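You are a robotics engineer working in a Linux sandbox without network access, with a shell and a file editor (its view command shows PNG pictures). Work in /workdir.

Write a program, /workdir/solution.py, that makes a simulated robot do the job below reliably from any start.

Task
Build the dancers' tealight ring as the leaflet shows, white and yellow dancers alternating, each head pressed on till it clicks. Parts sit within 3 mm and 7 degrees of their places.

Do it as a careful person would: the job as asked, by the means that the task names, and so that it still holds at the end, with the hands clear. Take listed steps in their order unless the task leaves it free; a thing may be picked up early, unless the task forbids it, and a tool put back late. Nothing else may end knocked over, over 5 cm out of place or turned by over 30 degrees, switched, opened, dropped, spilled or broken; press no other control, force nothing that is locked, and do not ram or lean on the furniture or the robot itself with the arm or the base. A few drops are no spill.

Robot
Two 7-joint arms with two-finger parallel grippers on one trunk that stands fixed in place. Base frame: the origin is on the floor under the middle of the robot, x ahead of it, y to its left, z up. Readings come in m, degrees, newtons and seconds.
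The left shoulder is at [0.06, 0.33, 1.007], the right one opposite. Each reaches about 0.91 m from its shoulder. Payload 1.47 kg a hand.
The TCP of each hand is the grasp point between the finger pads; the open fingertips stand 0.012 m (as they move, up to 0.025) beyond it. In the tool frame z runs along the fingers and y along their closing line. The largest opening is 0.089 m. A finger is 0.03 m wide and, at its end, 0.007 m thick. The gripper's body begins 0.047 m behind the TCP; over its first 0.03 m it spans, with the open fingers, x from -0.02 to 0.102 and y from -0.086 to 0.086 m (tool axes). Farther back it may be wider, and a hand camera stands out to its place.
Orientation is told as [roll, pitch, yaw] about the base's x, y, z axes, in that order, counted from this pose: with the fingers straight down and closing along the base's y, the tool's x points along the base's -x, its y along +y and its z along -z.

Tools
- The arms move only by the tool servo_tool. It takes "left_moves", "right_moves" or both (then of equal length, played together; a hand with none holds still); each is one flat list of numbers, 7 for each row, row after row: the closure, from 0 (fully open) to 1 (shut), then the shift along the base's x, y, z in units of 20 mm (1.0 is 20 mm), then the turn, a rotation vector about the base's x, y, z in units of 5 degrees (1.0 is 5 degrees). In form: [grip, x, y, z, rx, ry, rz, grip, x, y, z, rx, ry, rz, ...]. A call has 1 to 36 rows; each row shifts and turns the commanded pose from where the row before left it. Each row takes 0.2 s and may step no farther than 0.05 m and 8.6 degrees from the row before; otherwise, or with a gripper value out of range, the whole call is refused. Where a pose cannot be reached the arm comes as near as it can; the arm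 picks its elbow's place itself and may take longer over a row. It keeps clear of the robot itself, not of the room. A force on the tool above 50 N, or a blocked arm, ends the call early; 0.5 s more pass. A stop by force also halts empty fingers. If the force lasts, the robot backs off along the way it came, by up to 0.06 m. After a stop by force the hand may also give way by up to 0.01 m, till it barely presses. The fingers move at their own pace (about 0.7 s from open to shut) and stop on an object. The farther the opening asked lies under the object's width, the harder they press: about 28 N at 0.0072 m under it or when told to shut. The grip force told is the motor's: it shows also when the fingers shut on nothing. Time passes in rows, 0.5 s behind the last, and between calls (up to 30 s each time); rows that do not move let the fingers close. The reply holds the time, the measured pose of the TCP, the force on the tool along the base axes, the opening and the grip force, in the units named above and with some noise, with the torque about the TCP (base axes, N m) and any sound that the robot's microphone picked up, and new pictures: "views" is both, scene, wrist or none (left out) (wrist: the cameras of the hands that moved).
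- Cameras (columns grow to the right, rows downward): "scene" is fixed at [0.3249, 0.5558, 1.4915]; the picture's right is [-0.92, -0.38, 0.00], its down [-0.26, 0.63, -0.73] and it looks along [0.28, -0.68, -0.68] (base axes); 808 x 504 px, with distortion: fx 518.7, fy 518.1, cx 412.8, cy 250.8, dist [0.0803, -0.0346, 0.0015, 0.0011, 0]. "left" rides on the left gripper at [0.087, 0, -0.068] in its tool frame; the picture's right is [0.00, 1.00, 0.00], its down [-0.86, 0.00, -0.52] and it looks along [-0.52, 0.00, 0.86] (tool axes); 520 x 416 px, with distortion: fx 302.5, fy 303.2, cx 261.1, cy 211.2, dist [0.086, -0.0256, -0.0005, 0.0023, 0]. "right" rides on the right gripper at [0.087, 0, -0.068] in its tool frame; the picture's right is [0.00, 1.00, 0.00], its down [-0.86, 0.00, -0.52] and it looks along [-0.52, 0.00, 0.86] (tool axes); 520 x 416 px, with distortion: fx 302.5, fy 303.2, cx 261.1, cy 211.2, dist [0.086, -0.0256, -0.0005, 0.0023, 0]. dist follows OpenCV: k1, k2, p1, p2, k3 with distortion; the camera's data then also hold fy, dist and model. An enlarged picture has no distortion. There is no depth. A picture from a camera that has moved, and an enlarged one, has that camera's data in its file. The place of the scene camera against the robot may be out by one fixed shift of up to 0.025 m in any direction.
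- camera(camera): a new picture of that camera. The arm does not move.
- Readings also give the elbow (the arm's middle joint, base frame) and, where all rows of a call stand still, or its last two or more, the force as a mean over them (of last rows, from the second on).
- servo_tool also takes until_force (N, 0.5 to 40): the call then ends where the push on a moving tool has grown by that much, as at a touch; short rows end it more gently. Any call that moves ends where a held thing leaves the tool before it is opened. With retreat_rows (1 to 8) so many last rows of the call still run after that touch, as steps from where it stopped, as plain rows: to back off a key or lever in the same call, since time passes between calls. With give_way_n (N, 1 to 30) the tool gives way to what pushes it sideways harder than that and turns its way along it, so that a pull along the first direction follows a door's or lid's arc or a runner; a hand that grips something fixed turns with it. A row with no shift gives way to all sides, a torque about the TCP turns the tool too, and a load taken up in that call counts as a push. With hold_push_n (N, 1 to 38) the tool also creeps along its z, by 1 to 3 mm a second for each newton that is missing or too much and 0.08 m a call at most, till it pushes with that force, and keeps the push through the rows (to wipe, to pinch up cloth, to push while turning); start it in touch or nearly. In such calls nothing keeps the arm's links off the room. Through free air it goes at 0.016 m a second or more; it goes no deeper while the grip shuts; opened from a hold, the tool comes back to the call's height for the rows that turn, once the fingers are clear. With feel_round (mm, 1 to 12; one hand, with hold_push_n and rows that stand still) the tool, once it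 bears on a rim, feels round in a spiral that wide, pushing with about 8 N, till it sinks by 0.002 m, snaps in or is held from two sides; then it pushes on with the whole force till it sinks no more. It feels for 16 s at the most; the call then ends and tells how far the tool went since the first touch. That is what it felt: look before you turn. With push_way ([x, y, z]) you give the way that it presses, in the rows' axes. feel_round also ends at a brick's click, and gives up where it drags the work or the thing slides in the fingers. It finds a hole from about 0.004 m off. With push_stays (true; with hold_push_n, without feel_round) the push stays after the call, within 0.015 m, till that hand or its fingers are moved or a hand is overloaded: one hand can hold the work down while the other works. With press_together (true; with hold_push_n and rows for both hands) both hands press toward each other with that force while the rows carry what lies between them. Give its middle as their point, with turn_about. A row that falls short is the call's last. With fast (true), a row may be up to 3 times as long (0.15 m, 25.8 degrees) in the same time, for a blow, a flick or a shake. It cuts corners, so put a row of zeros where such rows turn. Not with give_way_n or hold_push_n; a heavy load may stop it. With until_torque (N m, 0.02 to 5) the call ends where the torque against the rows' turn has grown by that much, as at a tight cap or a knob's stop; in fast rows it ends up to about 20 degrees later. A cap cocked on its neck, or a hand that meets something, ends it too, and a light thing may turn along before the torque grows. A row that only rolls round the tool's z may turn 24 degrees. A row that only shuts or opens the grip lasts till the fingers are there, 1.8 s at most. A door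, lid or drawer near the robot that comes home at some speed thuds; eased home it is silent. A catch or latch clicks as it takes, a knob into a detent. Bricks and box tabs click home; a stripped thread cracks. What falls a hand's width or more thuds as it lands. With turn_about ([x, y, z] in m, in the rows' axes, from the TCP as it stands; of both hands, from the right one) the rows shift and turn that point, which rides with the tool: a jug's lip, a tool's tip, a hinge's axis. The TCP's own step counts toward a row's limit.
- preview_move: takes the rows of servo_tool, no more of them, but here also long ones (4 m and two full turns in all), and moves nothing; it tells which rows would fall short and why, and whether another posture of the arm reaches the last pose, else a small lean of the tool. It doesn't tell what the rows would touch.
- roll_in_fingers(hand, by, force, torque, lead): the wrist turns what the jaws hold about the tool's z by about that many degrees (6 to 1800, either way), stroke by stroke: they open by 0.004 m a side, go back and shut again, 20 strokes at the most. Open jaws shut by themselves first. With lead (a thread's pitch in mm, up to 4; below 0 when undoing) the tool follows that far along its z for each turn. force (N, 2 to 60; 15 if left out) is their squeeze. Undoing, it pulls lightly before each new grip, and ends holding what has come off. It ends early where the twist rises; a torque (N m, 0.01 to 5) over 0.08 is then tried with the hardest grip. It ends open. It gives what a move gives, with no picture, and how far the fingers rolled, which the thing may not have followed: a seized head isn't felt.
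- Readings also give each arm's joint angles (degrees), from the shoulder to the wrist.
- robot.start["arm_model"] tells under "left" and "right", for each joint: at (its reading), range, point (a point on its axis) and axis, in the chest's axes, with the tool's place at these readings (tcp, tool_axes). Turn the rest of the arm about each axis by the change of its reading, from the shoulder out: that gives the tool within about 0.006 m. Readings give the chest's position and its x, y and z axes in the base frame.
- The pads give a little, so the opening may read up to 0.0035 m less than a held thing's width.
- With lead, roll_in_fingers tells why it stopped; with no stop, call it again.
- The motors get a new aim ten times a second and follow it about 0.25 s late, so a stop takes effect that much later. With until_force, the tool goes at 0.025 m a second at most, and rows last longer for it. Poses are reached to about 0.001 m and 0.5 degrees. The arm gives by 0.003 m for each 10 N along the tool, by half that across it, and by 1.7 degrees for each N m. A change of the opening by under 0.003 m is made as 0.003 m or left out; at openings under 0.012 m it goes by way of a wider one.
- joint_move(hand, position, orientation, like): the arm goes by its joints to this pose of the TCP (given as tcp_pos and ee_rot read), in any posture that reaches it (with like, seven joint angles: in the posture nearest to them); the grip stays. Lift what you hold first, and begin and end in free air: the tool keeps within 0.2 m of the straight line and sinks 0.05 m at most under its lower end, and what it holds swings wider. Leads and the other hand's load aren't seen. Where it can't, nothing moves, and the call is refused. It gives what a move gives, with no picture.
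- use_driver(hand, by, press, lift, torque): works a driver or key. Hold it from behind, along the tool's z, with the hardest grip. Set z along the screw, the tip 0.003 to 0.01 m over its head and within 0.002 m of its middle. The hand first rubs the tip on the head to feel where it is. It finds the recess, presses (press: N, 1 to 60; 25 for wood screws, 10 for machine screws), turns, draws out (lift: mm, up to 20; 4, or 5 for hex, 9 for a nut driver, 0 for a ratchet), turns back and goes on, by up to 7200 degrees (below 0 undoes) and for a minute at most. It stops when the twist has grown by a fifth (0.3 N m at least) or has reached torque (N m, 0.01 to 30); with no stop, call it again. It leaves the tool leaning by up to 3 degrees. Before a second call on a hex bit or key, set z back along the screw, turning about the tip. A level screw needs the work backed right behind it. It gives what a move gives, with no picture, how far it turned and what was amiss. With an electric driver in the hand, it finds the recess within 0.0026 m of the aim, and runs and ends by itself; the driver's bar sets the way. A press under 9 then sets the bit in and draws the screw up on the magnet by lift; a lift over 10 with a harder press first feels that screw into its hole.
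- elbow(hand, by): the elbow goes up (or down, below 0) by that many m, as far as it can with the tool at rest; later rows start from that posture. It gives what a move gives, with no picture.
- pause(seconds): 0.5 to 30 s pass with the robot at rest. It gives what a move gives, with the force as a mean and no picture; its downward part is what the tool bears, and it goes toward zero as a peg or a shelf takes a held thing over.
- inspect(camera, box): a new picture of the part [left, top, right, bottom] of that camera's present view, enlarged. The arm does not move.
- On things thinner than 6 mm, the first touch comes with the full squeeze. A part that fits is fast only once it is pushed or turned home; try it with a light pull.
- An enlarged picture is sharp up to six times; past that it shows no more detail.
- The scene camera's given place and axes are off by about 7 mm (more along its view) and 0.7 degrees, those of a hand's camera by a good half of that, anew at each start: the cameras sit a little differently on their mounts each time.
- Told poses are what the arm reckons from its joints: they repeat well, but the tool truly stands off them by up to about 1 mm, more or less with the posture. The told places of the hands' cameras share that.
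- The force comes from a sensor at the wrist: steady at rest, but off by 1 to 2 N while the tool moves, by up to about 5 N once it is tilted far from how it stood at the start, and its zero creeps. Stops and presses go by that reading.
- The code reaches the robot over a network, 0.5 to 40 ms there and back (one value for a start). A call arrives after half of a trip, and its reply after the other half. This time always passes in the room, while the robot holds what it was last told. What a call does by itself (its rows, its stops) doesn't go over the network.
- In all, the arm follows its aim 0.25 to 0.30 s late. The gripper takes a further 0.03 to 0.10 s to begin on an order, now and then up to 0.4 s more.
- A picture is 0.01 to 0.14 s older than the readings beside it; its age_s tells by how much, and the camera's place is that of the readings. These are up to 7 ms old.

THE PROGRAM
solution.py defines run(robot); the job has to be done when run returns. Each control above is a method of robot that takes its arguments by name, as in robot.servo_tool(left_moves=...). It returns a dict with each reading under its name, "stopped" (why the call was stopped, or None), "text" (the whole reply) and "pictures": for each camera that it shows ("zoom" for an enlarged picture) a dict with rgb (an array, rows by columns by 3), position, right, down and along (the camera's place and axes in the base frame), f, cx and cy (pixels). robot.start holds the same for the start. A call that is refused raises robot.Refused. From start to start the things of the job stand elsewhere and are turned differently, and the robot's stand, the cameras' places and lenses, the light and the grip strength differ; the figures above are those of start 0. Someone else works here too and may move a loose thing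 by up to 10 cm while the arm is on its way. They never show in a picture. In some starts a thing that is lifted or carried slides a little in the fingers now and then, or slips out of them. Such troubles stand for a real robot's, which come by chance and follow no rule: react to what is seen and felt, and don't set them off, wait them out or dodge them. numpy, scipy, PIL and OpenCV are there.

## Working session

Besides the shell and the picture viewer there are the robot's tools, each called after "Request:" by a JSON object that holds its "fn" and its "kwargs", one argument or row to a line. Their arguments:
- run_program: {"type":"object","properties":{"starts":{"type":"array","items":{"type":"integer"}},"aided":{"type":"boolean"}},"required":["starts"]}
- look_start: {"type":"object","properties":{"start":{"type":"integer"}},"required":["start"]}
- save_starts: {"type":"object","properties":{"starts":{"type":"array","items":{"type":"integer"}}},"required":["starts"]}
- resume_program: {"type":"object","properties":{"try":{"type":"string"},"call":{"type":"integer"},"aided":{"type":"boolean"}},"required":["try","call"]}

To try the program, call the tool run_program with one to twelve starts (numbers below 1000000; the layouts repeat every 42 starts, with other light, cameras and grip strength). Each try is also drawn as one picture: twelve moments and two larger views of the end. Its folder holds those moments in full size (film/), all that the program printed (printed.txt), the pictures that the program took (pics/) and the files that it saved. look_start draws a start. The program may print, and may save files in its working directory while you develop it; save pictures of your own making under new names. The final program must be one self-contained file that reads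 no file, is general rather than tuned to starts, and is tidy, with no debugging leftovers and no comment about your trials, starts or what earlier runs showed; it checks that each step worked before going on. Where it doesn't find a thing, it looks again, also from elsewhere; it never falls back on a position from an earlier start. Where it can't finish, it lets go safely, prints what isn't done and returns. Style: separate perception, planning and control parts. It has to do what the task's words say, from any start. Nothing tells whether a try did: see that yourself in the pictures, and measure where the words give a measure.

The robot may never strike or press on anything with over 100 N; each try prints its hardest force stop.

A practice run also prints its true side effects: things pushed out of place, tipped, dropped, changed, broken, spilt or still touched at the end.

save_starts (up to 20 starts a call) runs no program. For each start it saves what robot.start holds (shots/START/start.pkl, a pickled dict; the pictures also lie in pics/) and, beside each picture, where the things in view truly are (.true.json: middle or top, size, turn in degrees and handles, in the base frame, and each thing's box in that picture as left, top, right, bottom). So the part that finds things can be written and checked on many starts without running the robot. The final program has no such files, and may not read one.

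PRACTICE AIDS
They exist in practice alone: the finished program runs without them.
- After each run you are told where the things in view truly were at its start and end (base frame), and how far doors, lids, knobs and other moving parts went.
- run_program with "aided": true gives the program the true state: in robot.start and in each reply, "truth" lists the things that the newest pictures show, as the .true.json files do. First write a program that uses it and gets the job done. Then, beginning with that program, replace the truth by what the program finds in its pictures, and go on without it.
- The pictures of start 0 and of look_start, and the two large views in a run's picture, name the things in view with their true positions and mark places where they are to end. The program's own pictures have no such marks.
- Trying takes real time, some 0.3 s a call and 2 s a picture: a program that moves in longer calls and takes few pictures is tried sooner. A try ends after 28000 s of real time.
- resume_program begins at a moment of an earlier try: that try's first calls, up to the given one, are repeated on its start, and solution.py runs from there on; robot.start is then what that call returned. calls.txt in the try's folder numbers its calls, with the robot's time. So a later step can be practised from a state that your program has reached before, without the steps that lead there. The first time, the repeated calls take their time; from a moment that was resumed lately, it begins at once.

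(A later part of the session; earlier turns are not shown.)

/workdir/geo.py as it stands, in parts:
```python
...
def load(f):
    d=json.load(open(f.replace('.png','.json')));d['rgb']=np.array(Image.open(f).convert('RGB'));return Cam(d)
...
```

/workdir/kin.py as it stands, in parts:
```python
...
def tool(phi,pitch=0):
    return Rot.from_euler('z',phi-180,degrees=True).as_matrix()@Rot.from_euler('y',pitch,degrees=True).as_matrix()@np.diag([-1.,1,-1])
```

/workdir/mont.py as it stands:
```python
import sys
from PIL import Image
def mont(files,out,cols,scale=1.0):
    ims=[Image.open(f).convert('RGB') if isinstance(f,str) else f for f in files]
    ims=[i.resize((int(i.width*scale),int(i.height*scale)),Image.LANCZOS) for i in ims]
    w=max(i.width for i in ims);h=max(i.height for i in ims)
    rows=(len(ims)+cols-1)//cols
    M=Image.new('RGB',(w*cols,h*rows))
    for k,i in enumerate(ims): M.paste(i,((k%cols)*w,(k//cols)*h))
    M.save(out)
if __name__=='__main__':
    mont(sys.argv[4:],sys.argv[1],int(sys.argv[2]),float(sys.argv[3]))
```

Request:
{"fn": "run_program", "kwargs": {
  "starts": [2,6,8,12,14,16,17,18],
  "aided": true
}}

```text
start 2: the program ran to its end; ended at 13 s after 12 calls; force stops 0; side effects: none; picture: runs/008_start2/film.png
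truly, at the start (base frame, m): slotted disc middle [0.542, 0.091, 0.749], turned -97.0 degrees; dancer middle [0.466, 0.387, 0.791], turned -97.0 degrees; dancer middle [0.536, 0.378, 0.791], turned -97.0 degrees; dancer middle [0.605, 0.369, 0.791], turned -97.0 degrees; dancer middle [0.594, 0.28, 0.791], turned -97.0 degrees; dancer middle [0.524, 0.289, 0.791], turned -97.0 degrees; dancer middle [0.455, 0.298, 0.791], turned -97.0 degrees; brass holder middle [0.485, -0.328, 0.752], turned -151.0 degrees; battery tealight middle [0.404, 0.012, 0.763], turned -62.0 degrees; clear tube shade middle [0.632, -0.371, 0.777], turned 91.0 degrees; bead head middle [0.384, -0.129, 0.749], turned -63.0 degrees; bead head middle [0.378, -0.252, 0.749], turned 12.0 degrees; bead head middle [0.722, -0.177, 0.749], turned 46.0 degrees; bead head middle [0.56, -0.263, 0.757], turned 23.0 degrees; bead head middle [0.52, -0.18, 0.757], turned -90.0 degrees; bead head middle [0.427, -0.116, 0.749], turned -91.0 degrees
truly, at the end (base frame, m): slotted disc middle [0.542, 0.091, 0.749], turned -97.0 degrees; dancer middle [0.466, 0.387, 0.791], turned -97.0 degrees; dancer middle [0.536, 0.378, 0.791], turned -97.0 degrees; dancer middle [0.605, 0.369, 0.791], turned -97.0 degrees; dancer middle [0.594, 0.28, 0.791], turned -97.0 degrees; dancer middle [0.524, 0.289, 0.791], turned -97.0 degrees; dancer middle [0.455, 0.298, 0.791], turned -97.0 degrees; brass holder middle [0.485, -0.328, 0.752], turned -151.0 degrees; battery tealight middle [0.404, 0.012, 0.763], turned -62.0 degrees; clear tube shade middle [0.632, -0.371, 0.777], turned 91.0 degrees; bead head middle [0.384, -0.129, 0.749], turned -63.0 degrees; bead head middle [0.378, -0.252, 0.749], turned 12.0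 degrees; bead head middle [0.722, -0.177, 0.749], turned 46.0 degrees; bead head middle [0.56, -0.263, 0.757], turned 23.0 degrees; bead head middle [0.52, -0.18, 0.757], turned -90.0 degrees; bead head middle [0.427, -0.116, 0.749], turned -91.0 degrees
JM left None [ 0.0006 -0.0001 -0.0011] [-4.3, -27.9, -0.2, 134.3, 2.9, 42.7, -6.1]
JM right None [ 0.0003  0.     -0.    ] [7.6, -17.6, -0.6, 125.6, -5.8, 41.2, 10.4]
JM right None [ 0.0006 -0.0006 -0.0002] [38.3, -2.2, 4.7, 107.7, -25.7, 53.7, 54.7]
JM right None [0.0005 0.0011 0.0004] [13.7, -37.4, 0.6, 156.5, -13.4, 31.3, 23.7]

start 6: the program ran to its end; ended at 13 s after 12 calls; force stops 0; side effects: none; picture: runs/008_start6/film.png
truly, at the start (base frame, m): slotted disc middle [0.521, -0.044, 0.749], turned -85.0 degrees; dancer middle [0.407, 0.279, 0.791], turned -88.0 degrees; dancer middle [0.477, 0.281, 0.791], turned -88.0 degrees; dancer middle [0.547, 0.284, 0.791], turned -88.0 degrees; dancer middle [0.55, 0.194, 0.791], turned -88.0 degrees; dancer middle [0.48, 0.191, 0.791], turned -88.0 degrees; dancer middle [0.41, 0.189, 0.791], turned -88.0 degrees; brass holder middle [0.524, -0.202, 0.76], turned -78.0 degrees; battery tealight middle [0.45, -0.395, 0.767], turned -28.0 degrees; clear tube shade middle [0.58, -0.253, 0.785], turned -78.0 degrees; bead head middle [0.405, -0.239, 0.757], turned 62.0 degrees; bead head middle [0.359, -0.15, 0.749], turned 76.0 degrees; bead head middle [0.356, -0.346, 0.749], turned 68.0 degrees; bead head middle [0.345, -0.021, 0.749], turned 105.0 degrees; bead head middle [0.482, -0.274, 0.757], turned -78.0 degrees; bead head middle [0.631, -0.388, 0.749], turned 3.0 degrees
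truly, at the end (base frame, m): slotted disc middle [0.521, -0.044, 0.749], turned -85.0 degrees; dancer middle [0.407, 0.279, 0.791], turned -88.0 degrees; dancer middle [0.477, 0.281, 0.791], turned -88.0 degrees; dancer middle [0.547, 0.284, 0.791], turned -88.0 degrees; dancer middle [0.55, 0.194, 0.791], turned -88.0 degrees; dancer middle [0.48, 0.191, 0.791], turned -88.0 degrees; dancer middle [0.41, 0.189, 0.791], turned -88.0 degrees; brass holder middle [0.524, -0.202, 0.76], turned -78.0 degrees; battery tealight middle [0.45, -0.395, 0.767], turned -28.0 degrees; clear tube shade middle [0.58, -0.253, 0.785], turned -78.0 degrees; bead head middle [0.405, -0.239, 0.757], turned 62.0 degrees; bead head middle [0.359, -0.15, 0.749], turned 76.0 degrees; bead head middle [0.356, -0.346, 0.749], turned 68.0 degrees; bead head middle [0.345, -0.021, 0.749], turned 105.0 degrees; bead head middle [0.482, -0.274, 0.757], turned -78.0 degrees; bead head middle [0.631, -0.388, 0.749], turned 3.0 degrees
JM left None [ 0.0001 -0.0002  0.0006] [-4.4, -27.9, -0.2, 133.9, 3.3, 43.2, -6.4]
JM right None [0.0007 0.     0.0001] [7.6, -17.5, -0.7, 125.4, -5.6, 41.3, 10.1]
JM right None [-0.0003 -0.0003  0.0006] [37.7, -2.4, 5.3, 107.7, -25.4, 53.7, 54.3]
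JM right None [ 0.0006  0.0003 -0.    ] [13.6, -37.4, 0.5, 156.5, -13.0, 31.4, 23.4]

start 8: the program ran to its end; ended at 11 s after 12 calls; force stops 0; side effects: none; picture: runs/008_start8/film.png
truly, at the start (base frame, m): slotted disc middle [0.537, 0.111, 0.749], turned -101.0 degrees; dancer middle [0.455, 0.434, 0.791], turned -86.0 degrees; dancer middle [0.525, 0.439, 0.791], turned -86.0 degrees; dancer middle [0.595, 0.444, 0.791], turned -86.0 degrees; dancer middle [0.602, 0.355, 0.791], turned -86.0 degrees; dancer middle [0.532, 0.349, 0.791], turned -86.0 degrees; dancer middle [0.462, 0.344, 0.791], turned -86.0 degrees; brass holder middle [0.385, 0.068, 0.752], turned -78.0 degrees; battery tealight middle [0.396, -0.03, 0.763], turned 28.0 degrees; clear tube shade middle [0.632, -0.126, 0.785], turned -91.0 degrees; bead head middle [0.401, 0.189, 0.749], turned 121.0 degrees; bead head middle [0.483, -0.248, 0.749], turned 11.0 degrees; bead head middle [0.37, -0.099, 0.749], turned -147.0 degrees; bead head middle [0.736, -0.197, 0.749], turned 135.0 degrees; bead head middle [0.532, -0.124, 0.757], turned -91.0 degrees; bead head middle [0.41, -0.21, 0.749], turned -64.0 degrees
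truly, at the end (base frame, m): slotted disc middle [0.537, 0.111, 0.749], turned -101.0 degrees; dancer middle [0.455, 0.434, 0.791], turned -86.0 degrees; dancer middle [0.525, 0.439, 0.791], turned -86.0 degrees; dancer middle [0.595, 0.444, 0.791], turned -86.0 degrees; dancer middle [0.602, 0.355, 0.791], turned -86.0 degrees; dancer middle [0.532, 0.349, 0.791], turned -86.0 degrees; dancer middle [0.462, 0.344, 0.791], turned -86.0 degrees; brass holder middle [0.385, 0.068, 0.752], turned -78.0 degrees; battery tealight middle [0.396, -0.03, 0.763], turned 28.0 degrees; clear tube shade middle [0.632, -0.126, 0.785], turned -91.0 degrees; bead head middle [0.401, 0.189, 0.749], turned 121.0 degrees; bead head middle [0.483, -0.248, 0.749], turned 11.0 degrees; bead head middle [0.37, -0.099, 0.749], turned -147.0 degrees; bead head middle [0.532, -0.124, 0.757], turned -91.0 degrees; bead head middle [0.41, -0.21, 0.749], turned -64.0 degrees; board of lamp parts middle [0.562, -0.125, 0.744], turned -91.0 degrees
JM left None [-0.      0.0002 -0.0002] [-4.0, -27.9, -0.7, 134.0, 3.2, 43.1, -6.5]
JM right None [ 0.0003 -0.0005  0.0004] [4.5, -17.6, 2.0, 125.6, -4.2, 41.0, 9.2]
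JM right None [-0.0003  0.0004  0.0005] [38.5, -2.2, 4.7, 107.5, -25.6, 53.9, 54.7]
JM right None [-0.0003 -0.0003 -0.0001] [13.5, -37.7, 0.6, 156.7, -13.3, 31.4, 23.8]

start 12: the program ran to its end; ended at 11 s after 12 calls; force stops 0; side effects: none; picture: runs/008_start12/film.png
truly, at the start (base frame, m): slotted disc middle [0.537, 0.082, 0.749], turned -117.0 degrees; dancer middle [0.478, 0.36, 0.791], turned -77.0 degrees; dancer middle [0.546, 0.376, 0.791], turned -77.0 degrees; dancer middle [0.614, 0.392, 0.791], turned -77.0 degrees; dancer middle [0.635, 0.305, 0.791], turned -77.0 degrees; dancer middle [0.567, 0.289, 0.791], turned -77.0 degrees; dancer middle [0.498, 0.273, 0.791], turned -77.0 degrees; brass holder middle [0.755, -0.2, 0.752], turned -157.0 degrees; battery tealight middle [0.398, -0.169, 0.763], turned 90.0 degrees; clear tube shade middle [0.655, -0.285, 0.782], turned 59.0 degrees; bead head middle [0.398, -0.042, 0.749], turned 161.0 degrees; bead head middle [0.532, -0.383, 0.749], turned 110.0 degrees; bead head middle [0.402, -0.243, 0.749], turned -17.0 degrees; bead head middle [0.682, -0.102, 0.749], turned 107.0 degrees; bead head middle [0.52, -0.18, 0.757], turned -90.0 degrees; bead head middle [0.402, 0.015, 0.749], turned 9.0 degrees
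truly, at the end (base frame, m): slotted disc middle [0.537, 0.082, 0.749], turned -117.0 degrees; dancer middle [0.478, 0.36, 0.791], turned -77.0 degrees; dancer middle [0.546, 0.376, 0.791], turned -77.0 degrees; dancer middle [0.614, 0.392, 0.791], turned -77.0 degrees; dancer middle [0.635, 0.305, 0.791], turned -77.0 degrees; dancer middle [0.567, 0.289, 0.791], turned -77.0 degrees; dancer middle [0.498, 0.273, 0.791], turned -77.0 degrees; brass holder middle [0.755, -0.2, 0.752], turned -157.0 degrees; battery tealight middle [0.398, -0.169, 0.763], turned 90.0 degrees; clear tube shade middle [0.655, -0.285, 0.782], turned 59.0 degrees; bead head middle [0.398, -0.042, 0.749], turned 161.0 degrees; bead head middle [0.532, -0.383, 0.749], turned 110.0 degrees; bead head middle [0.402, -0.243, 0.749], turned -17.0 degrees; bead head middle [0.682, -0.102, 0.749], turned 107.0 degrees; bead head middle [0.52, -0.18, 0.757], turned -90.0 degrees; bead head middle [0.402, 0.015, 0.749], turned 9.0 degrees
JM left None [-0.      0.0004 -0.    ] [-3.5, -28.0, -1.1, 134.1, 3.0, 43.0, -6.3]
JM right None [ 0.0003 -0.0005  0.0005] [7.3, -17.4, -0.5, 125.3, -5.3, 41.5, 9.6]
JM right None [ 0.0003  0.0005 -0.0007] [37.4, -2.1, 5.7, 107.4, -25.4, 54.0, 54.4]
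JM right None [ 0.0002 -0.0005  0.0004] [13.6, -37.7, 0.5, 156.8, -13.1, 31.2, 23.5]

start 14: the program ran to its end; ended at 12 s after 12 calls; force stops 0; side effects: none; picture: runs/008_start14/film.png
truly, at the start (base frame, m): slotted disc middle [0.636, -0.066, 0.749], turned -80.0 degrees; dancer middle [0.492, 0.213, 0.791], turned -73.0 degrees; dancer middle [0.558, 0.234, 0.791], turned -73.0 degrees; dancer middle [0.625, 0.255, 0.791], turned -73.0 degrees; dancer middle [0.652, 0.169, 0.791], turned -73.0 degrees; dancer middle [0.585, 0.148, 0.791], turned -73.0 degrees; dancer middle [0.519, 0.127, 0.791], turned -73.0 degrees; brass holder middle [0.625, -0.268, 0.76], turned -90.0 degrees; battery tealight middle [0.625, -0.392, 0.77], turned -90.0 degrees; clear tube shade middle [0.557, -0.52, 0.777], turned 117.0 degrees; bead head middle [0.446, -0.248, 0.749], turned 63.0 degrees; bead head middle [0.439, -0.437, 0.749], turned 30.0 degrees; bead head middle [0.773, -0.421, 0.749], turned -100.0 degrees; bead head middle [0.698, -0.472, 0.749], turned 106.0 degrees; bead head middle [0.57, -0.33, 0.757], turned -90.0 degrees; bead head middle [0.452, -0.355, 0.749], turned -156.0 degrees
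truly, at the end (base frame, m): slotted disc middle [0.636, -0.066, 0.749], turned -80.0 degrees; dancer middle [0.492, 0.213, 0.791], turned -73.0 degrees; dancer middle [0.558, 0.234, 0.791], turned -73.0 degrees; dancer middle [0.625, 0.255, 0.791], turned -73.0 degrees; dancer middle [0.652, 0.169, 0.791], turned -73.0 degrees; dancer middle [0.585, 0.148, 0.791], turned -73.0 degrees; dancer middle [0.519, 0.127, 0.791], turned -73.0 degrees; brass holder middle [0.625, -0.268, 0.76], turned -90.0 degrees; battery tealight middle [0.625, -0.392, 0.77], turned -90.0 degrees; clear tube shade middle [0.557, -0.52, 0.777], turned 117.0 degrees; bead head middle [0.446, -0.248, 0.749], turned 63.0 degrees; bead head middle [0.439, -0.437, 0.749], turned 30.0 degrees; bead head middle [0.773, -0.421, 0.749], turned -100.0 degrees; bead head middle [0.698, -0.472, 0.749], turned 106.0 degrees; bead head middle [0.57, -0.33, 0.757], turned -90.0 degrees; bead head middle [0.452, -0.355, 0.749], turned -156.0 degrees
JM left None [ 0.0002  0.0002 -0.0009] [-5.1, -28.0, 0.4, 134.3, 3.7, 42.7, -6.5]
JM right None [ 0.0004  0.0001 -0.0003] [5.9, -17.4, 0.8, 125.5, -5.1, 41.3, 9.8]
JM right None [ 0.0007 -0.0012  0.0001] [38.1, -2.1, 4.8, 107.4, -25.3, 54.1, 54.2]
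JM right None [-0.      0.0006  0.0005] [14.0, -37.6, 0.2, 156.5, -13.3, 31.6, 23.7]

start 16: the program ran to its end; ended at 11 s after 12 calls; force stops 0; side effects: none; picture: runs/008_start16/film.png
truly, at the start (base frame, m): slotted disc middle [0.717, 0.1, 0.749], turned -55.0 degrees; dancer middle [0.623, 0.381, 0.791], turned -86.0 degrees; dancer middle [0.693, 0.385, 0.791], turned -86.0 degrees; dancer middle [0.763, 0.39, 0.791], turned -86.0 degrees; dancer middle [0.768, 0.3, 0.791], turned -86.0 degrees; dancer middle [0.699, 0.295, 0.791], turned -86.0 degrees; dancer middle [0.629, 0.291, 0.791], turned -86.0 degrees; brass holder middle [0.558, -0.19, 0.752], turned 162.0 degrees; battery tealight middle [0.894, -0.233, 0.763], turned 116.0 degrees; clear tube shade middle [0.779, -0.174, 0.785], turned -92.0 degrees; bead head middle [0.634, -0.261, 0.757], turned -90.0 degrees; bead head middle [0.835, -0.348, 0.749], turned -8.0 degrees; bead head middle [0.544, 0.03, 0.749], turned 45.0 degrees; bead head middle [0.555, 0.226, 0.749], turned 57.0 degrees; bead head middle [0.679, -0.171, 0.757], turned -92.0 degrees; bead head middle [0.768, -0.287, 0.749], turned 167.0 degrees
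truly, at the end (base frame, m): slotted disc middle [0.717, 0.1, 0.749], turned -55.0 degrees; dancer middle [0.623, 0.381, 0.791], turned -86.0 degrees; dancer middle [0.693, 0.385, 0.791], turned -86.0 degrees; dancer middle [0.763, 0.39, 0.791], turned -86.0 degrees; dancer middle [0.768, 0.3, 0.791], turned -86.0 degrees; dancer middle [0.699, 0.295, 0.791], turned -86.0 degrees; dancer middle [0.629, 0.291, 0.791], turned -86.0 degrees; brass holder middle [0.558, -0.19, 0.752], turned 162.0 degrees; battery tealight middle [0.894, -0.233, 0.763], turned 116.0 degrees; clear tube shade middle [0.779, -0.174, 0.785], turned -92.0 degrees; bead head middle [0.634, -0.261, 0.757], turned -90.0 degrees; bead head middle [0.835, -0.348, 0.749], turned -8.0 degrees; bead head middle [0.544, 0.03, 0.749], turned 45.0 degrees; bead head middle [0.555, 0.226, 0.749], turned 57.0 degrees; bead head middle [0.679, -0.171, 0.757], turned -92.0 degrees; bead head middle [0.768, -0.287, 0.749], turned 167.0 degrees
JM left None [-0.0003 -0.0001 -0.0002] [-5.5, -28.1, 0.6, 134.3, 4.3, 42.8, -7.3]
JM right None [0.0001 0.     0.0002] [8.8, -17.5, -1.8, 125.4, -6.2, 41.6, 10.3]
JM right None [ 0.0001  0.0004 -0.0002] [39.2, -2.1, 3.9, 107.4, -25.6, 54.0, 54.6]
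JM right None [-0.     -0.0002  0.0002] [13.9, -37.7, 0.2, 156.7, -13.3, 31.4, 23.5]

start 17: the program ran to its end; ended at 12 s after 12 calls; force stops 0; side effects: none; picture: runs/008_start17/film.png
truly, at the start (base frame, m): slotted disc middle [0.575, -0.007, 0.749], turned -82.0 degrees; dancer middle [0.46, 0.269, 0.791], turned -89.0 degrees; dancer middle [0.53, 0.271, 0.791], turned -89.0 degrees; dancer middle [0.6, 0.272, 0.791], turned -89.0 degrees; dancer middle [0.601, 0.182, 0.791], turned -89.0 degrees; dancer middle [0.531, 0.181, 0.791], turned -89.0 degrees; dancer middle [0.461, 0.179, 0.791], turned -89.0 degrees; brass holder middle [0.41, 0.08, 0.752], turned -26.0 degrees; battery tealight middle [0.407, -0.433, 0.763], turned 134.0 degrees; clear tube shade middle [0.62, -0.28, 0.785], turned -90.0 degrees; bead head middle [0.678, -0.195, 0.749], turned -13.0 degrees; bead head middle [0.586, -0.483, 0.749], turned 39.0 degrees; bead head middle [0.431, -0.209, 0.749], turned 49.0 degrees; bead head middle [0.392, 0.015, 0.749], turned -3.0 degrees; bead head middle [0.52, -0.28, 0.757], turned -90.0 degrees; bead head middle [0.683, -0.382, 0.749], turned 57.0 degrees
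truly, at the end (base frame, m): slotted disc middle [0.575, -0.007, 0.749], turned -82.0 degrees; dancer middle [0.46, 0.269, 0.791], turned -89.0 degrees; dancer middle [0.53, 0.271, 0.791], turned -89.0 degrees; dancer middle [0.6, 0.272, 0.791], turned -89.0 degrees; dancer middle [0.601, 0.182, 0.791], turned -89.0 degrees; dancer middle [0.531, 0.181, 0.791], turned -89.0 degrees; dancer middle [0.461, 0.179, 0.791], turned -89.0 degrees; brass holder middle [0.41, 0.08, 0.752], turned -26.0 degrees; battery tealight middle [0.407, -0.433, 0.763], turned 134.0 degrees; clear tube shade middle [0.62, -0.28, 0.785], turned -90.0 degrees; bead head middle [0.678, -0.195, 0.749], turned -13.0 degrees; bead head middle [0.586, -0.483, 0.749], turned 39.0 degrees; bead head middle [0.431, -0.209, 0.749], turned 49.0 degrees; bead head middle [0.392, 0.015, 0.749], turned -3.0 degrees; bead head middle [0.52, -0.28, 0.757], turned -90.0 degrees; bead head middle [0.683, -0.382, 0.749], turned 57.0 degrees
JM left None [0.0004 0.     0.0005] [-4.5, -27.9, -0.2, 134.1, 3.6, 43.0, -6.8]
JM right None [0.0006 0.0001 0.0003] [7.1, -17.5, -0.2, 125.6, -5.6, 41.1, 10.2]
JM right None [ 0.0005 -0.0007  0.0003] [37.9, -2.3, 5.1, 107.6, -25.5, 53.8, 54.4]
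JM right None [ 0.0006  0.0005 -0.    ] [13.5, -37.5, 0.8, 156.6, -13.5, 31.4, 24.1]

start 18: the program ran to its end; ended at 11 s after 12 calls; force stops 0; side effects: none; picture: runs/008_start18/film.png
truly, at the start (base frame, m): slotted disc middle [0.514, 0.155, 0.749], turned -117.0 degrees; dancer middle [0.419, 0.431, 0.791], turned -94.0 degrees; dancer middle [0.489, 0.426, 0.791], turned -94.0 degrees; dancer middle [0.559, 0.421, 0.791], turned -94.0 degrees; dancer middle [0.552, 0.331, 0.791], turned -94.0 degrees; dancer middle [0.482, 0.336, 0.791], turned -94.0 degrees; dancer middle [0.412, 0.342, 0.791], turned -94.0 degrees; brass holder middle [0.354, -0.111, 0.752], turned 89.0 degrees; battery tealight middle [0.568, -0.328, 0.763], turned -176.0 degrees; clear tube shade middle [0.432, -0.238, 0.783], turned -94.0 degrees; bead head middle [0.654, -0.162, 0.749], turned -62.0 degrees; bead head middle [0.346, -0.165, 0.749], turned 173.0 degrees; bead head middle [0.347, -0.049, 0.749], turned 107.0 degrees; bead head middle [0.34, 0.0, 0.749], turned -72.0 degrees; bead head middle [0.47, -0.13, 0.757], turned -90.0 degrees; bead head middle [0.655, -0.058, 0.749], turned -13.0 degrees
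truly, at the end (base frame, m): slotted disc middle [0.514, 0.155, 0.749], turned -117.0 degrees; dancer middle [0.419, 0.431, 0.791], turned -94.0 degrees; dancer middle [0.489, 0.426, 0.791], turned -94.0 degrees; dancer middle [0.559, 0.421, 0.791], turned -94.0 degrees; dancer middle [0.552, 0.331, 0.791], turned -94.0 degrees; dancer middle [0.482, 0.336, 0.791], turned -94.0 degrees; dancer middle [0.412, 0.342, 0.791], turned -94.0 degrees; brass holder middle [0.354, -0.111, 0.752], turned 89.0 degrees; battery tealight middle [0.568, -0.328, 0.763], turned -176.0 degrees; clear tube shade middle [0.432, -0.238, 0.783], turned -94.0 degrees; bead head middle [0.654, -0.162, 0.749], turned -62.0 degrees; bead head middle [0.346, -0.165, 0.749], turned 173.0 degrees; bead head middle [0.347, -0.049, 0.749], turned 107.0 degrees; bead head middle [0.34, 0.0, 0.749], turned -72.0 degrees; bead head middle [0.47, -0.13, 0.757], turned -90.0 degrees; bead head middle [0.655, -0.058, 0.749], turned -13.0 degrees
JM left None [ 0.0003  0.0003 -0.0004] [-4.2, -27.7, -0.5, 133.9, 3.3, 43.2, -6.3]
JM right None [ 0.0004 -0.0006  0.0004] [4.0, -17.4, 2.5, 125.4, -3.8, 41.5, 9.0]
JM right None [-0.0007  0.0005 -0.0003] [38.2, -2.2, 4.9, 107.5, -25.4, 54.0, 54.4]
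JM right None [-0.0004 -0.0002 -0.0001] [13.9, -37.7, 0.2, 156.7, -13.4, 31.5, 23.7]
```

```bash
cd /workdir; ls runs; ls runs/$(ls runs | tail -1)/pics; cat runs/$(ls runs | tail -1)/printed.txt
```

```text
001_start0
003_start1
004_start1
005_start1
006_start0
007_start1
008_start12
008_start14
008_start16
008_start17
008_start18
008_start2
008_start6
008_start8
000_left.json
000_left.png
000_right.json
000_right.png
000_scene.json
000_scene.png
002_left.json
002_left.png
005_right.json
005_right.png
006_zoom.json
006_zoom.png
007_zoom.json
007_zoom.png
008_zoom.json
008_zoom.png
009_zoom.json
009_zoom.png
011_right.json
011_right.png
013_right.json
013_right.png
JM left None [-0.      0.0002 -0.0002] [-4.0, -27.9, -0.7, 134.0, 3.2, 43.1, -6.5]
JM right None [ 0.0003 -0.0005  0.0004] [4.5, -17.6, 2.0, 125.6, -4.2, 41.0, 9.2]
JM right None [-0.0003  0.0004  0.0005] [38.5, -2.2, 4.7, 107.5, -25.6, 53.9, 54.7]
JM right None [-0.0003 -0.0003 -0.0001] [13.5, -37.7, 0.6, 156.7, -13.3, 31.4, 23.8]
```

```bash
cd /workdir
python3 mont.py pics/a.png 4 0.9 $(for i in 6 14 16 18; do echo runs/008_start$i/pics/002_left.png runs/008_start$i/pics/011_right.png runs/008_start$i/pics/005_right.png runs/008_start$i/pics/013_right.png; done)
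```

```text
Traceback (most recent call last):
  File "/workdir/mont.py", line 12, in <module>
    mont(sys.argv[4:],sys.argv[1],int(sys.argv[2]),float(sys.argv[3]))
    ~~~~^^^^^^^^^^^^^^^^^^^^^^^^^^^^^^^^^^^^^^^^^^^^^^^^^^^^^^^^^^^^^^
  File "/workdir/mont.py", line 4, in mont
    ims=[Image.open(f).convert('RGB') if isinstance(f,str) else f for f in files]
         ~~~~~~~~~~^^^
FileNotFoundError: [Errno 2] No such file or directory: 'runs/008_start6/pics/013_right.png'
```

View /workdir/pics/a.png

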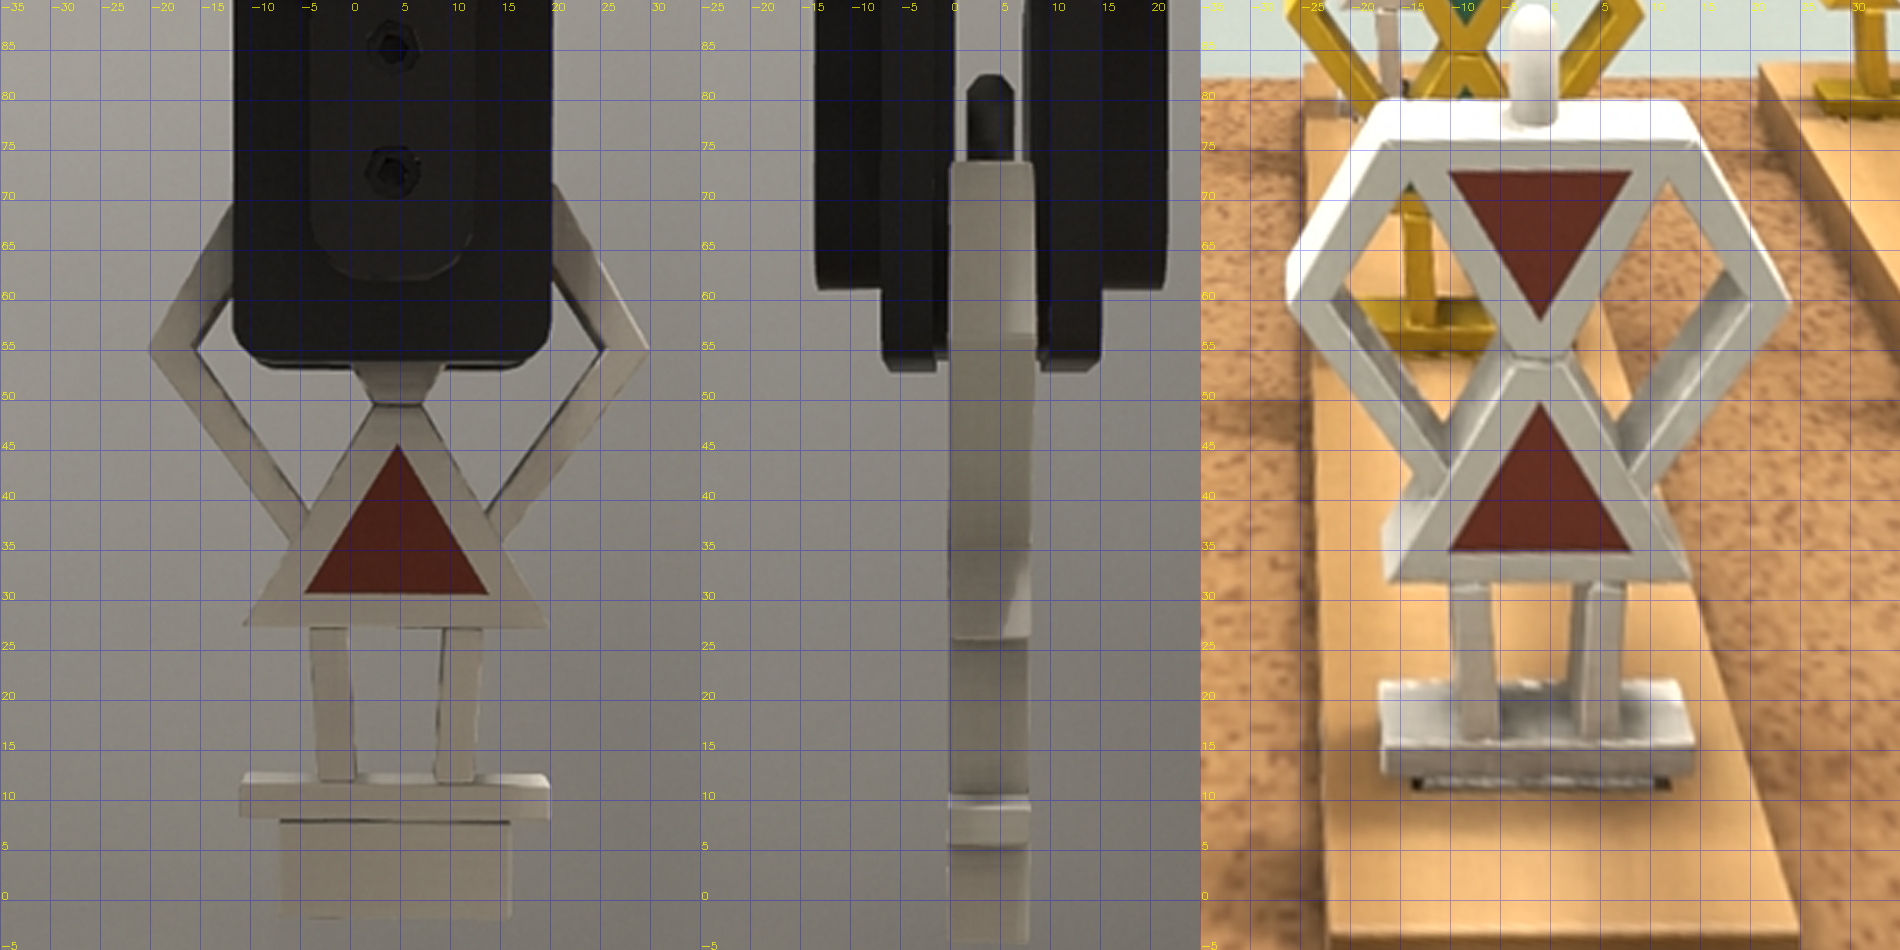

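```bash
cd /workdir; python3 mont.py pics/a.png 4 0.9 $(for i in 6 14 16 18; do ls runs/008_start$i/pics/*.png | grep -v "000_\|zoom"; done)
```

```text
(no output)
```

View /workdir/pics/a.png

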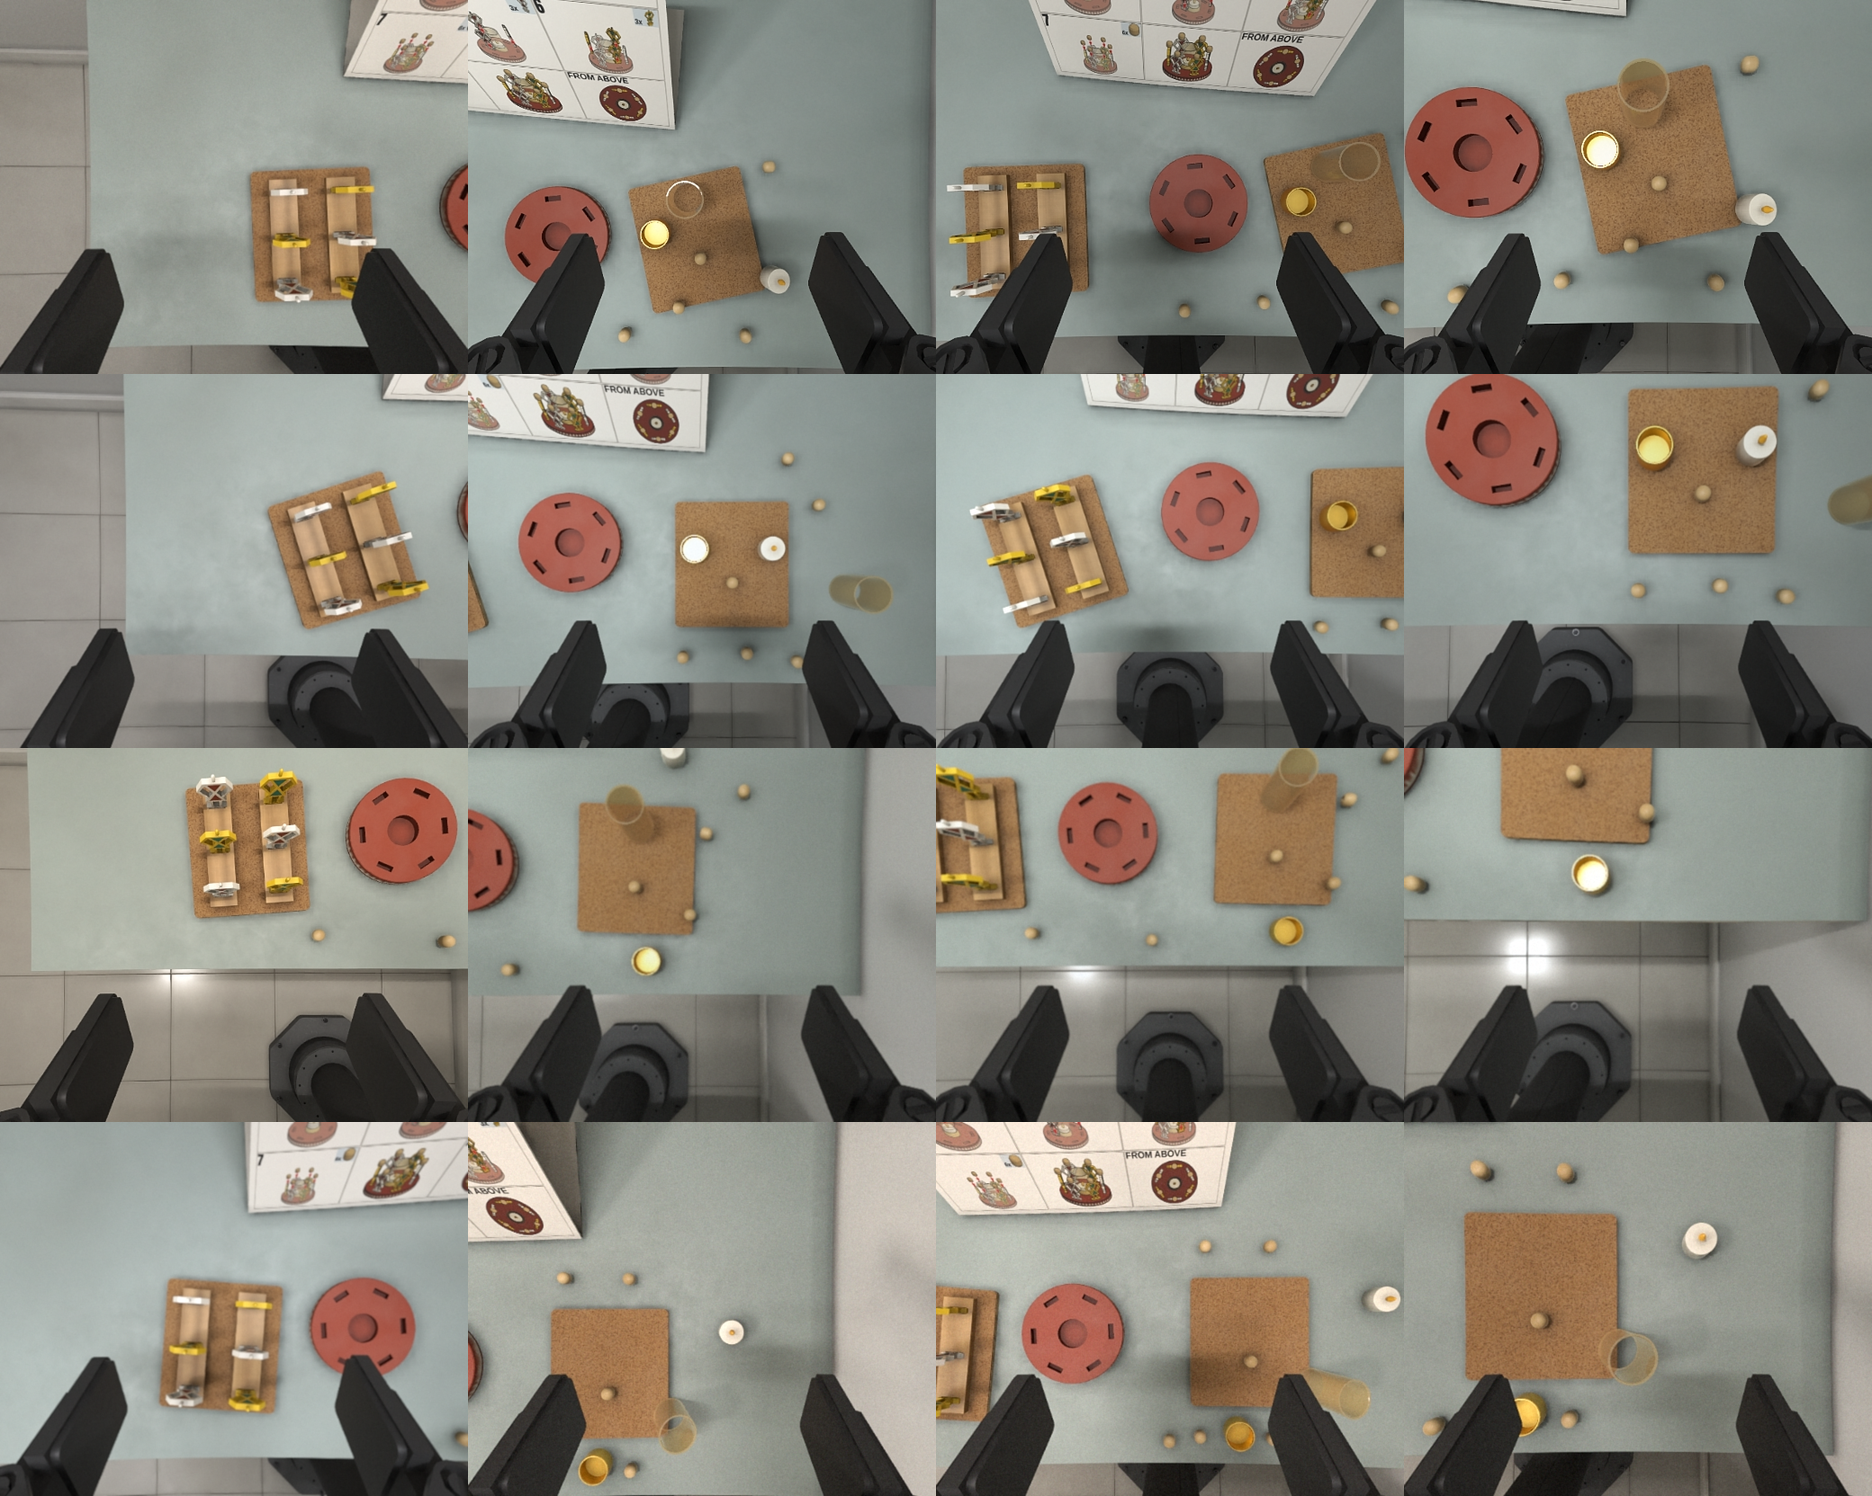

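```bash
mkdir -p /workdir/src; cd /workdir
cat > src/a_base.py <<'E'
"""Builds the dancers' tealight ring with two arms, guided by the cameras on the hands.

The file has five parts: shapes, perception, planning, control and the job itself.
Lengths are in metres and, unless a name says otherwise, angles in degrees.
"""
import itertools

import cv2
import numpy as np
from scipy import ndimage
from scipy.spatial.transform import Rotation

MM = 0.001
X_AXIS, Y_AXIS, UP = np.eye(3)
FINGERS_DOWN = np.diag([-1.0, 1.0, -1.0])


class Trouble(Exception):
    """A step did not work out; the job looks again and tries anew."""


def unit(vector):
    vector = np.asarray(vector, float)
    return vector / np.maximum(np.linalg.norm(vector, axis=-1, keepdims=True), 1e-12)


def spin(vector):
    """The rotation matrix of a rotation vector given in radians."""
    return cv2.Rodrigues(np.asarray(vector, float))[0]


def turn(axis, degrees):
    return spin(unit(axis) * np.radians(degrees))


def turn_between(start, end):
    """The rotation vector, in degrees, that takes one orientation to another."""
    return Rotation.from_matrix(end @ start.T).as_rotvec(degrees=True)


def swing_onto(start, end):
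    """The shortest rotation that takes one direction to another."""
    axis = np.cross(start, end)
    if np.linalg.norm(axis) < 1e-9:
        return np.eye(3) if np.dot(start, end) > 0 else turn(square_to(start), 180)
    return spin(unit(axis) * np.arctan2(np.linalg.norm(axis), np.dot(start, end)))


def square_to(direction):
    return unit(np.cross(direction, X_AXIS if abs(direction[0]) < 0.7 else Y_AXIS))


def angle_between(a, b):
    return float(np.degrees(np.arccos(np.clip(unit(a) @ unit(b), -1, 1))))


def heading(degrees):
    radians = np.radians(degrees)
    return np.stack([np.cos(radians), np.sin(radians), np.zeros_like(radians)], axis=-1)


def bearing(vector):
    return float(np.degrees(np.arctan2(vector[1], vector[0])))


def wrap(degrees, period=360.0):
    return (degrees + period / 2) % period - period / 2


def at_height(point, z):
    return np.array([point[0], point[1], z], float)


def apart(a, b):
    """The distance of two points as seen from above."""
    return float(np.hypot(a[0] - b[0], a[1] - b[1]))


class Pose:
    """A place and an orientation."""

    def __init__(self, pos=(0, 0, 0), rot=None):
        self.pos = np.array(pos, float)
        self.rot = np.eye(3) if rot is None else np.array(rot, float)

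    def __matmul__(self, other):
        return Pose(self.pos + self.rot @ other.pos, self.rot @ other.rot)

    def inverse(self):
        return Pose(-self.rot.T @ self.pos, self.rot.T)

    def to_world(self, points):
        return np.asarray(points, float) @ self.rot.T + self.pos

    def to_local(self, points):
        return (np.asarray(points, float) - self.pos) @ self.rot

    def shifted(self, shift):
        return Pose(self.pos + shift, self.rot)

    def turned(self, rot, about):
        return Pose(about + rot @ (self.pos - about), rot @ self.rot)

    @property
    def axis(self):
        return self.rot[:, 2]
E
cat > dev.py <<'E'
import glob,json,sys,os,pickle
import numpy as np, cv2
from PIL import Image
from mont import mont
np.set_printoptions(precision=4,suppress=True,linewidth=170)
def pic(f):
    d=json.load(open(f.replace('.png','.json')));d['rgb']=np.array(Image.open(f).convert('RGB'));return d
def truth(n):
    T={}
    for c in('scene','left','right'):
        for t in json.load(open(f'shots/{n}/pics/000_{c}.true.json'))['things']: T[(t['name'],tuple(t['centre']))]=t
    return list(T.values())
def draw(view,pts,colour=(0,255,0),scale=2,im=None):
    if im is None: im=cv2.resize(np.clip(view.rgb,0,255).astype('u1'),None,fx=scale,fy=scale,interpolation=cv2.INTER_CUBIC)
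    if len(pts):
        for u,v in view.project(pts):
            if abs(u)<5000 and abs(v)<5000: cv2.circle(im,(int(round((u+.5)*scale-.5)),int(round((v+.5)*scale-.5))),1,colour,-1)
    return im
def save(ims,cols,name='pics/a.png',scale=1): mont([Image.fromarray(i) for i in ims],name,cols,scale)
E
cat > t_cal.py <<'E'
from dev import *
exec(open('src/a_base.py').read())
class View:
    def __init__(s,p):
        s.rgb=p['rgb'].astype('f4');R=np.array([p['right'],p['down'],p['along']],float).T;u,_,vt=np.linalg.svd(R)
        s.told=Pose(p['position'],u@vt);s.pose=s.told;s.f=np.array([p['f'],p.get('fy',p['f'])]);s.c=np.array([p['cx'],p['cy']]);s.d=np.array(p.get('dist',np.zeros(5)));s.fs=1;s.dc=np.zeros(2)
    def project(s,P):
        c=s.pose.to_local(P);n=c[...,:2]/np.maximum(c[...,2:],1e-3);x,y=n[...,0],n[...,1];r2=np.minimum(x*x+y*y,2.);k1,k2,p1,p2,_=s.d
        g=1+r2*(k1+k2*r2)
        return np.stack([x*g+2*p1*x*y+p2*(r2+2*x*x),y*g+p1*(r2+2*y*y)+2*p2*x*y],-1)*s.f*s.fs+s.c+s.dc
    def sample(s,uv): return cv2.remap(s.rgb,uv[...,0].astype('f4'),uv[...,1].astype('f4'),cv2.INTER_CUBIC,borderMode=cv2.BORDER_REPLICATE)
def match(v,P,T,reach):
    uv=v.project(P);t=unit(v.project(P+1e-4*T)-uv);n=np.c_[-t[:,1],t[:,0]]
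    s=np.arange(-reach-1.5,reach+1.51,.5)
    pr=sum(v.sample(uv[:,None]+s[None,:,None]*n[:,None]+k*t[:,None]) for k in(-1,0,1))/3
    g=np.linalg.norm(pr[:,2:]-pr[:,:-2],axis=2);s=s[1:-1]
    pk=(g[:,1:-1]>=g[:,2:])&(g[:,1:-1]>g[:,:-2]);sc=np.where(pk,np.sqrt(g[:,1:-1])*np.exp(-.5*(s[1:-1]/reach)**2),0)
    i=sc.argmax(1)+1;k=np.arange(len(P));a,b,c=g[k,i-1],g[k,i],g[k,i+1]
    off=s[i]+.25*(a-c)/np.minimum(a-2*b+c,-1e-6)
    h,w=v.rgb.shape[:2]
    ok=(sc.max(1)>0)&(b>5)&(uv>3).all(1)&(uv<[w-4,h-4]).all(1)
    return uv+off[:,None]*n,n,ok
def disc(g):
    Rs,l,w,Rr,Ro=g;P=[];T=[]
    for k in range(6):
        e=heading(60.*k);t=heading(60.*k+90)
        for sg in(-1,1):
            for u in np.linspace(-.8,.8,9):P.append(e*(Rs+sg*w/2)+t*u*l/2);T.append(t)
            for u in (-.4,0,.4):P.append(e*(Rs+u*w/2)+t*sg*l/2);T.append(e)
    for R,n in((Rr,36),(Ro,90)):
        for a in np.arange(n)*360/n:P.append(heading(a)*R);T.append(heading(a+90))
    return np.array(P),np.array(T)
from scipy.optimize import least_squares
fs=[f for f in sorted(glob.glob('runs/007_start1/pics/*.png')) if '000_' not in f]
g0=np.array([62,25.3,8.6,23.35,80])*MM
ims=[]
for name,files in(('right',fs[:6]),('left',fs[6:12])):
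  for free in (list(range(9)),list(range(14)),list(range(10))+[14],list(range(9))+list(range(10,18))):
    V=[View(pic(f)) for f in files]
    x=np.zeros(18)
    def model(x):
        for v in V:v.pose=v.told@Pose(x[:3]*MM,spin(np.radians(x[3:6])));v.fs=1+x[15]/100;v.dc=x[16:18]
        D=Pose([.492+x[6]*MM,.018+x[7]*MM,.758+x[9]*MM],turn(UP,-43+x[8]));P,T=disc(g0+x[10:15]*MM);return D.to_world(P),T@D.rot.T
    for reach in(12,8,5,3,2,2):
        P,T=model(x);M=[match(v,P,T,reach) for v in V]
        def res(y):
            z=x.copy();z[free]=y;P,_=model(z);return np.concatenate([((v.project(P)-q)*n).sum(1)[ok] for v,(q,n,ok) in zip(V,M)])
        r=least_squares(res,x[free],loss='cauchy',f_scale=reach/6,max_nfev=8);x[free]=r.x
    print(name,x.round(2),np.median(abs(r.fun)))
    if len(free)==14:
        for v,(q,n,ok) in zip(V,M):
            x2=x.copy()
            def res(y):
                z=x.copy();z[6:10]=y;P,_=model(z);return ((v.project(P)-q)*n).sum(1)[ok]
            r=least_squares(res,x[6:10],loss='cauchy',f_scale=.3);print('    ',(r.x-x[6:10]).round(2),np.median(abs(r.fun)).round(2))
        P,_=model(x);ims+=[draw(v,P) for v in V[1:3]]
save(ims,2,scale=.8)
E
python3 t_cal.py
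```

```text
right [  2.47   0.8  -10.34  -0.41   0.34  -0.39   0.38  -0.33   0.28   0.     0.     0.     0.     0.     0.     0.     0.     0.  ] 0.3654150245605722
right [ 2.39  0.4  -6.65 -0.33  0.35 -0.25  0.46 -0.23  0.15 -2.16 -0.74 -0.59 -0.01  0.04  0.    0.    0.    0.  ] 0.14454021539262946
     [ 0.03 -0.05 -0.    0.23] 0.11
     [ 0.02 -0.    0.03  0.01] 0.12
     [-0.06  0.15  0.01 -0.14] 0.14
     [-0.27  0.22  0.01 -0.17] 0.16
     [ 0.07 -0.12 -0.04 -0.05] 0.09
     [-0.08 -0.01  0.    0.08] 0.11
right [ 2.54  0.45 -9.3  -0.32  0.32 -0.15  0.45 -0.22  0.05 -2.19  0.    0.    0.    0.    0.91  0.    0.    0.  ] 0.22581828569597157
right [ 2.74  1.82 -9.69  0.86  0.02  0.    0.44 -0.26 -0.1   0.    5.75  1.95  0.85  2.54  8.45 -9.36 -1.75 -5.03] 0.1623103875673311
left [-1.66 -0.11 -6.24 -0.04 -0.01  0.38  0.42 -0.27 -0.31  0.    0.    0.    0.    0.    0.    0.    0.    0.  ] 0.3200847709045413
left [-1.3   0.15 -3.56  0.03 -0.09  0.4   0.35 -0.3  -0.34 -0.45 -0.8  -0.69 -0.05  0.01  0.    0.    0.    0.  ] 0.1366724654479043
     [-0.1   0.05  0.01  0.13] 0.08
     [0.16 0.18 0.05 0.04] 0.15
     [-0.13 -0.04 -0.   -0.18] 0.13
     [-0.09 -0.03 -0.1  -0.43] 0.15
     [ 0.03 -0.02  0.05  0.12] 0.07
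     [-0.01  0.01  0.   -0.01] 0.13
left [-1.31  0.01 -6.41 -0.01 -0.09  0.43  0.33 -0.3  -0.36 -0.44  0.    0.    0.    0.    0.98  0.    0.    0.  ] 0.24989660727311816
left [-1.31  0.28 -3.58  0.06 -0.05  0.4   0.36 -0.3  -0.32  0.    1.38  0.18  0.23  0.86  2.79 -3.68  0.27 -0.04] 0.13290812422207765
```

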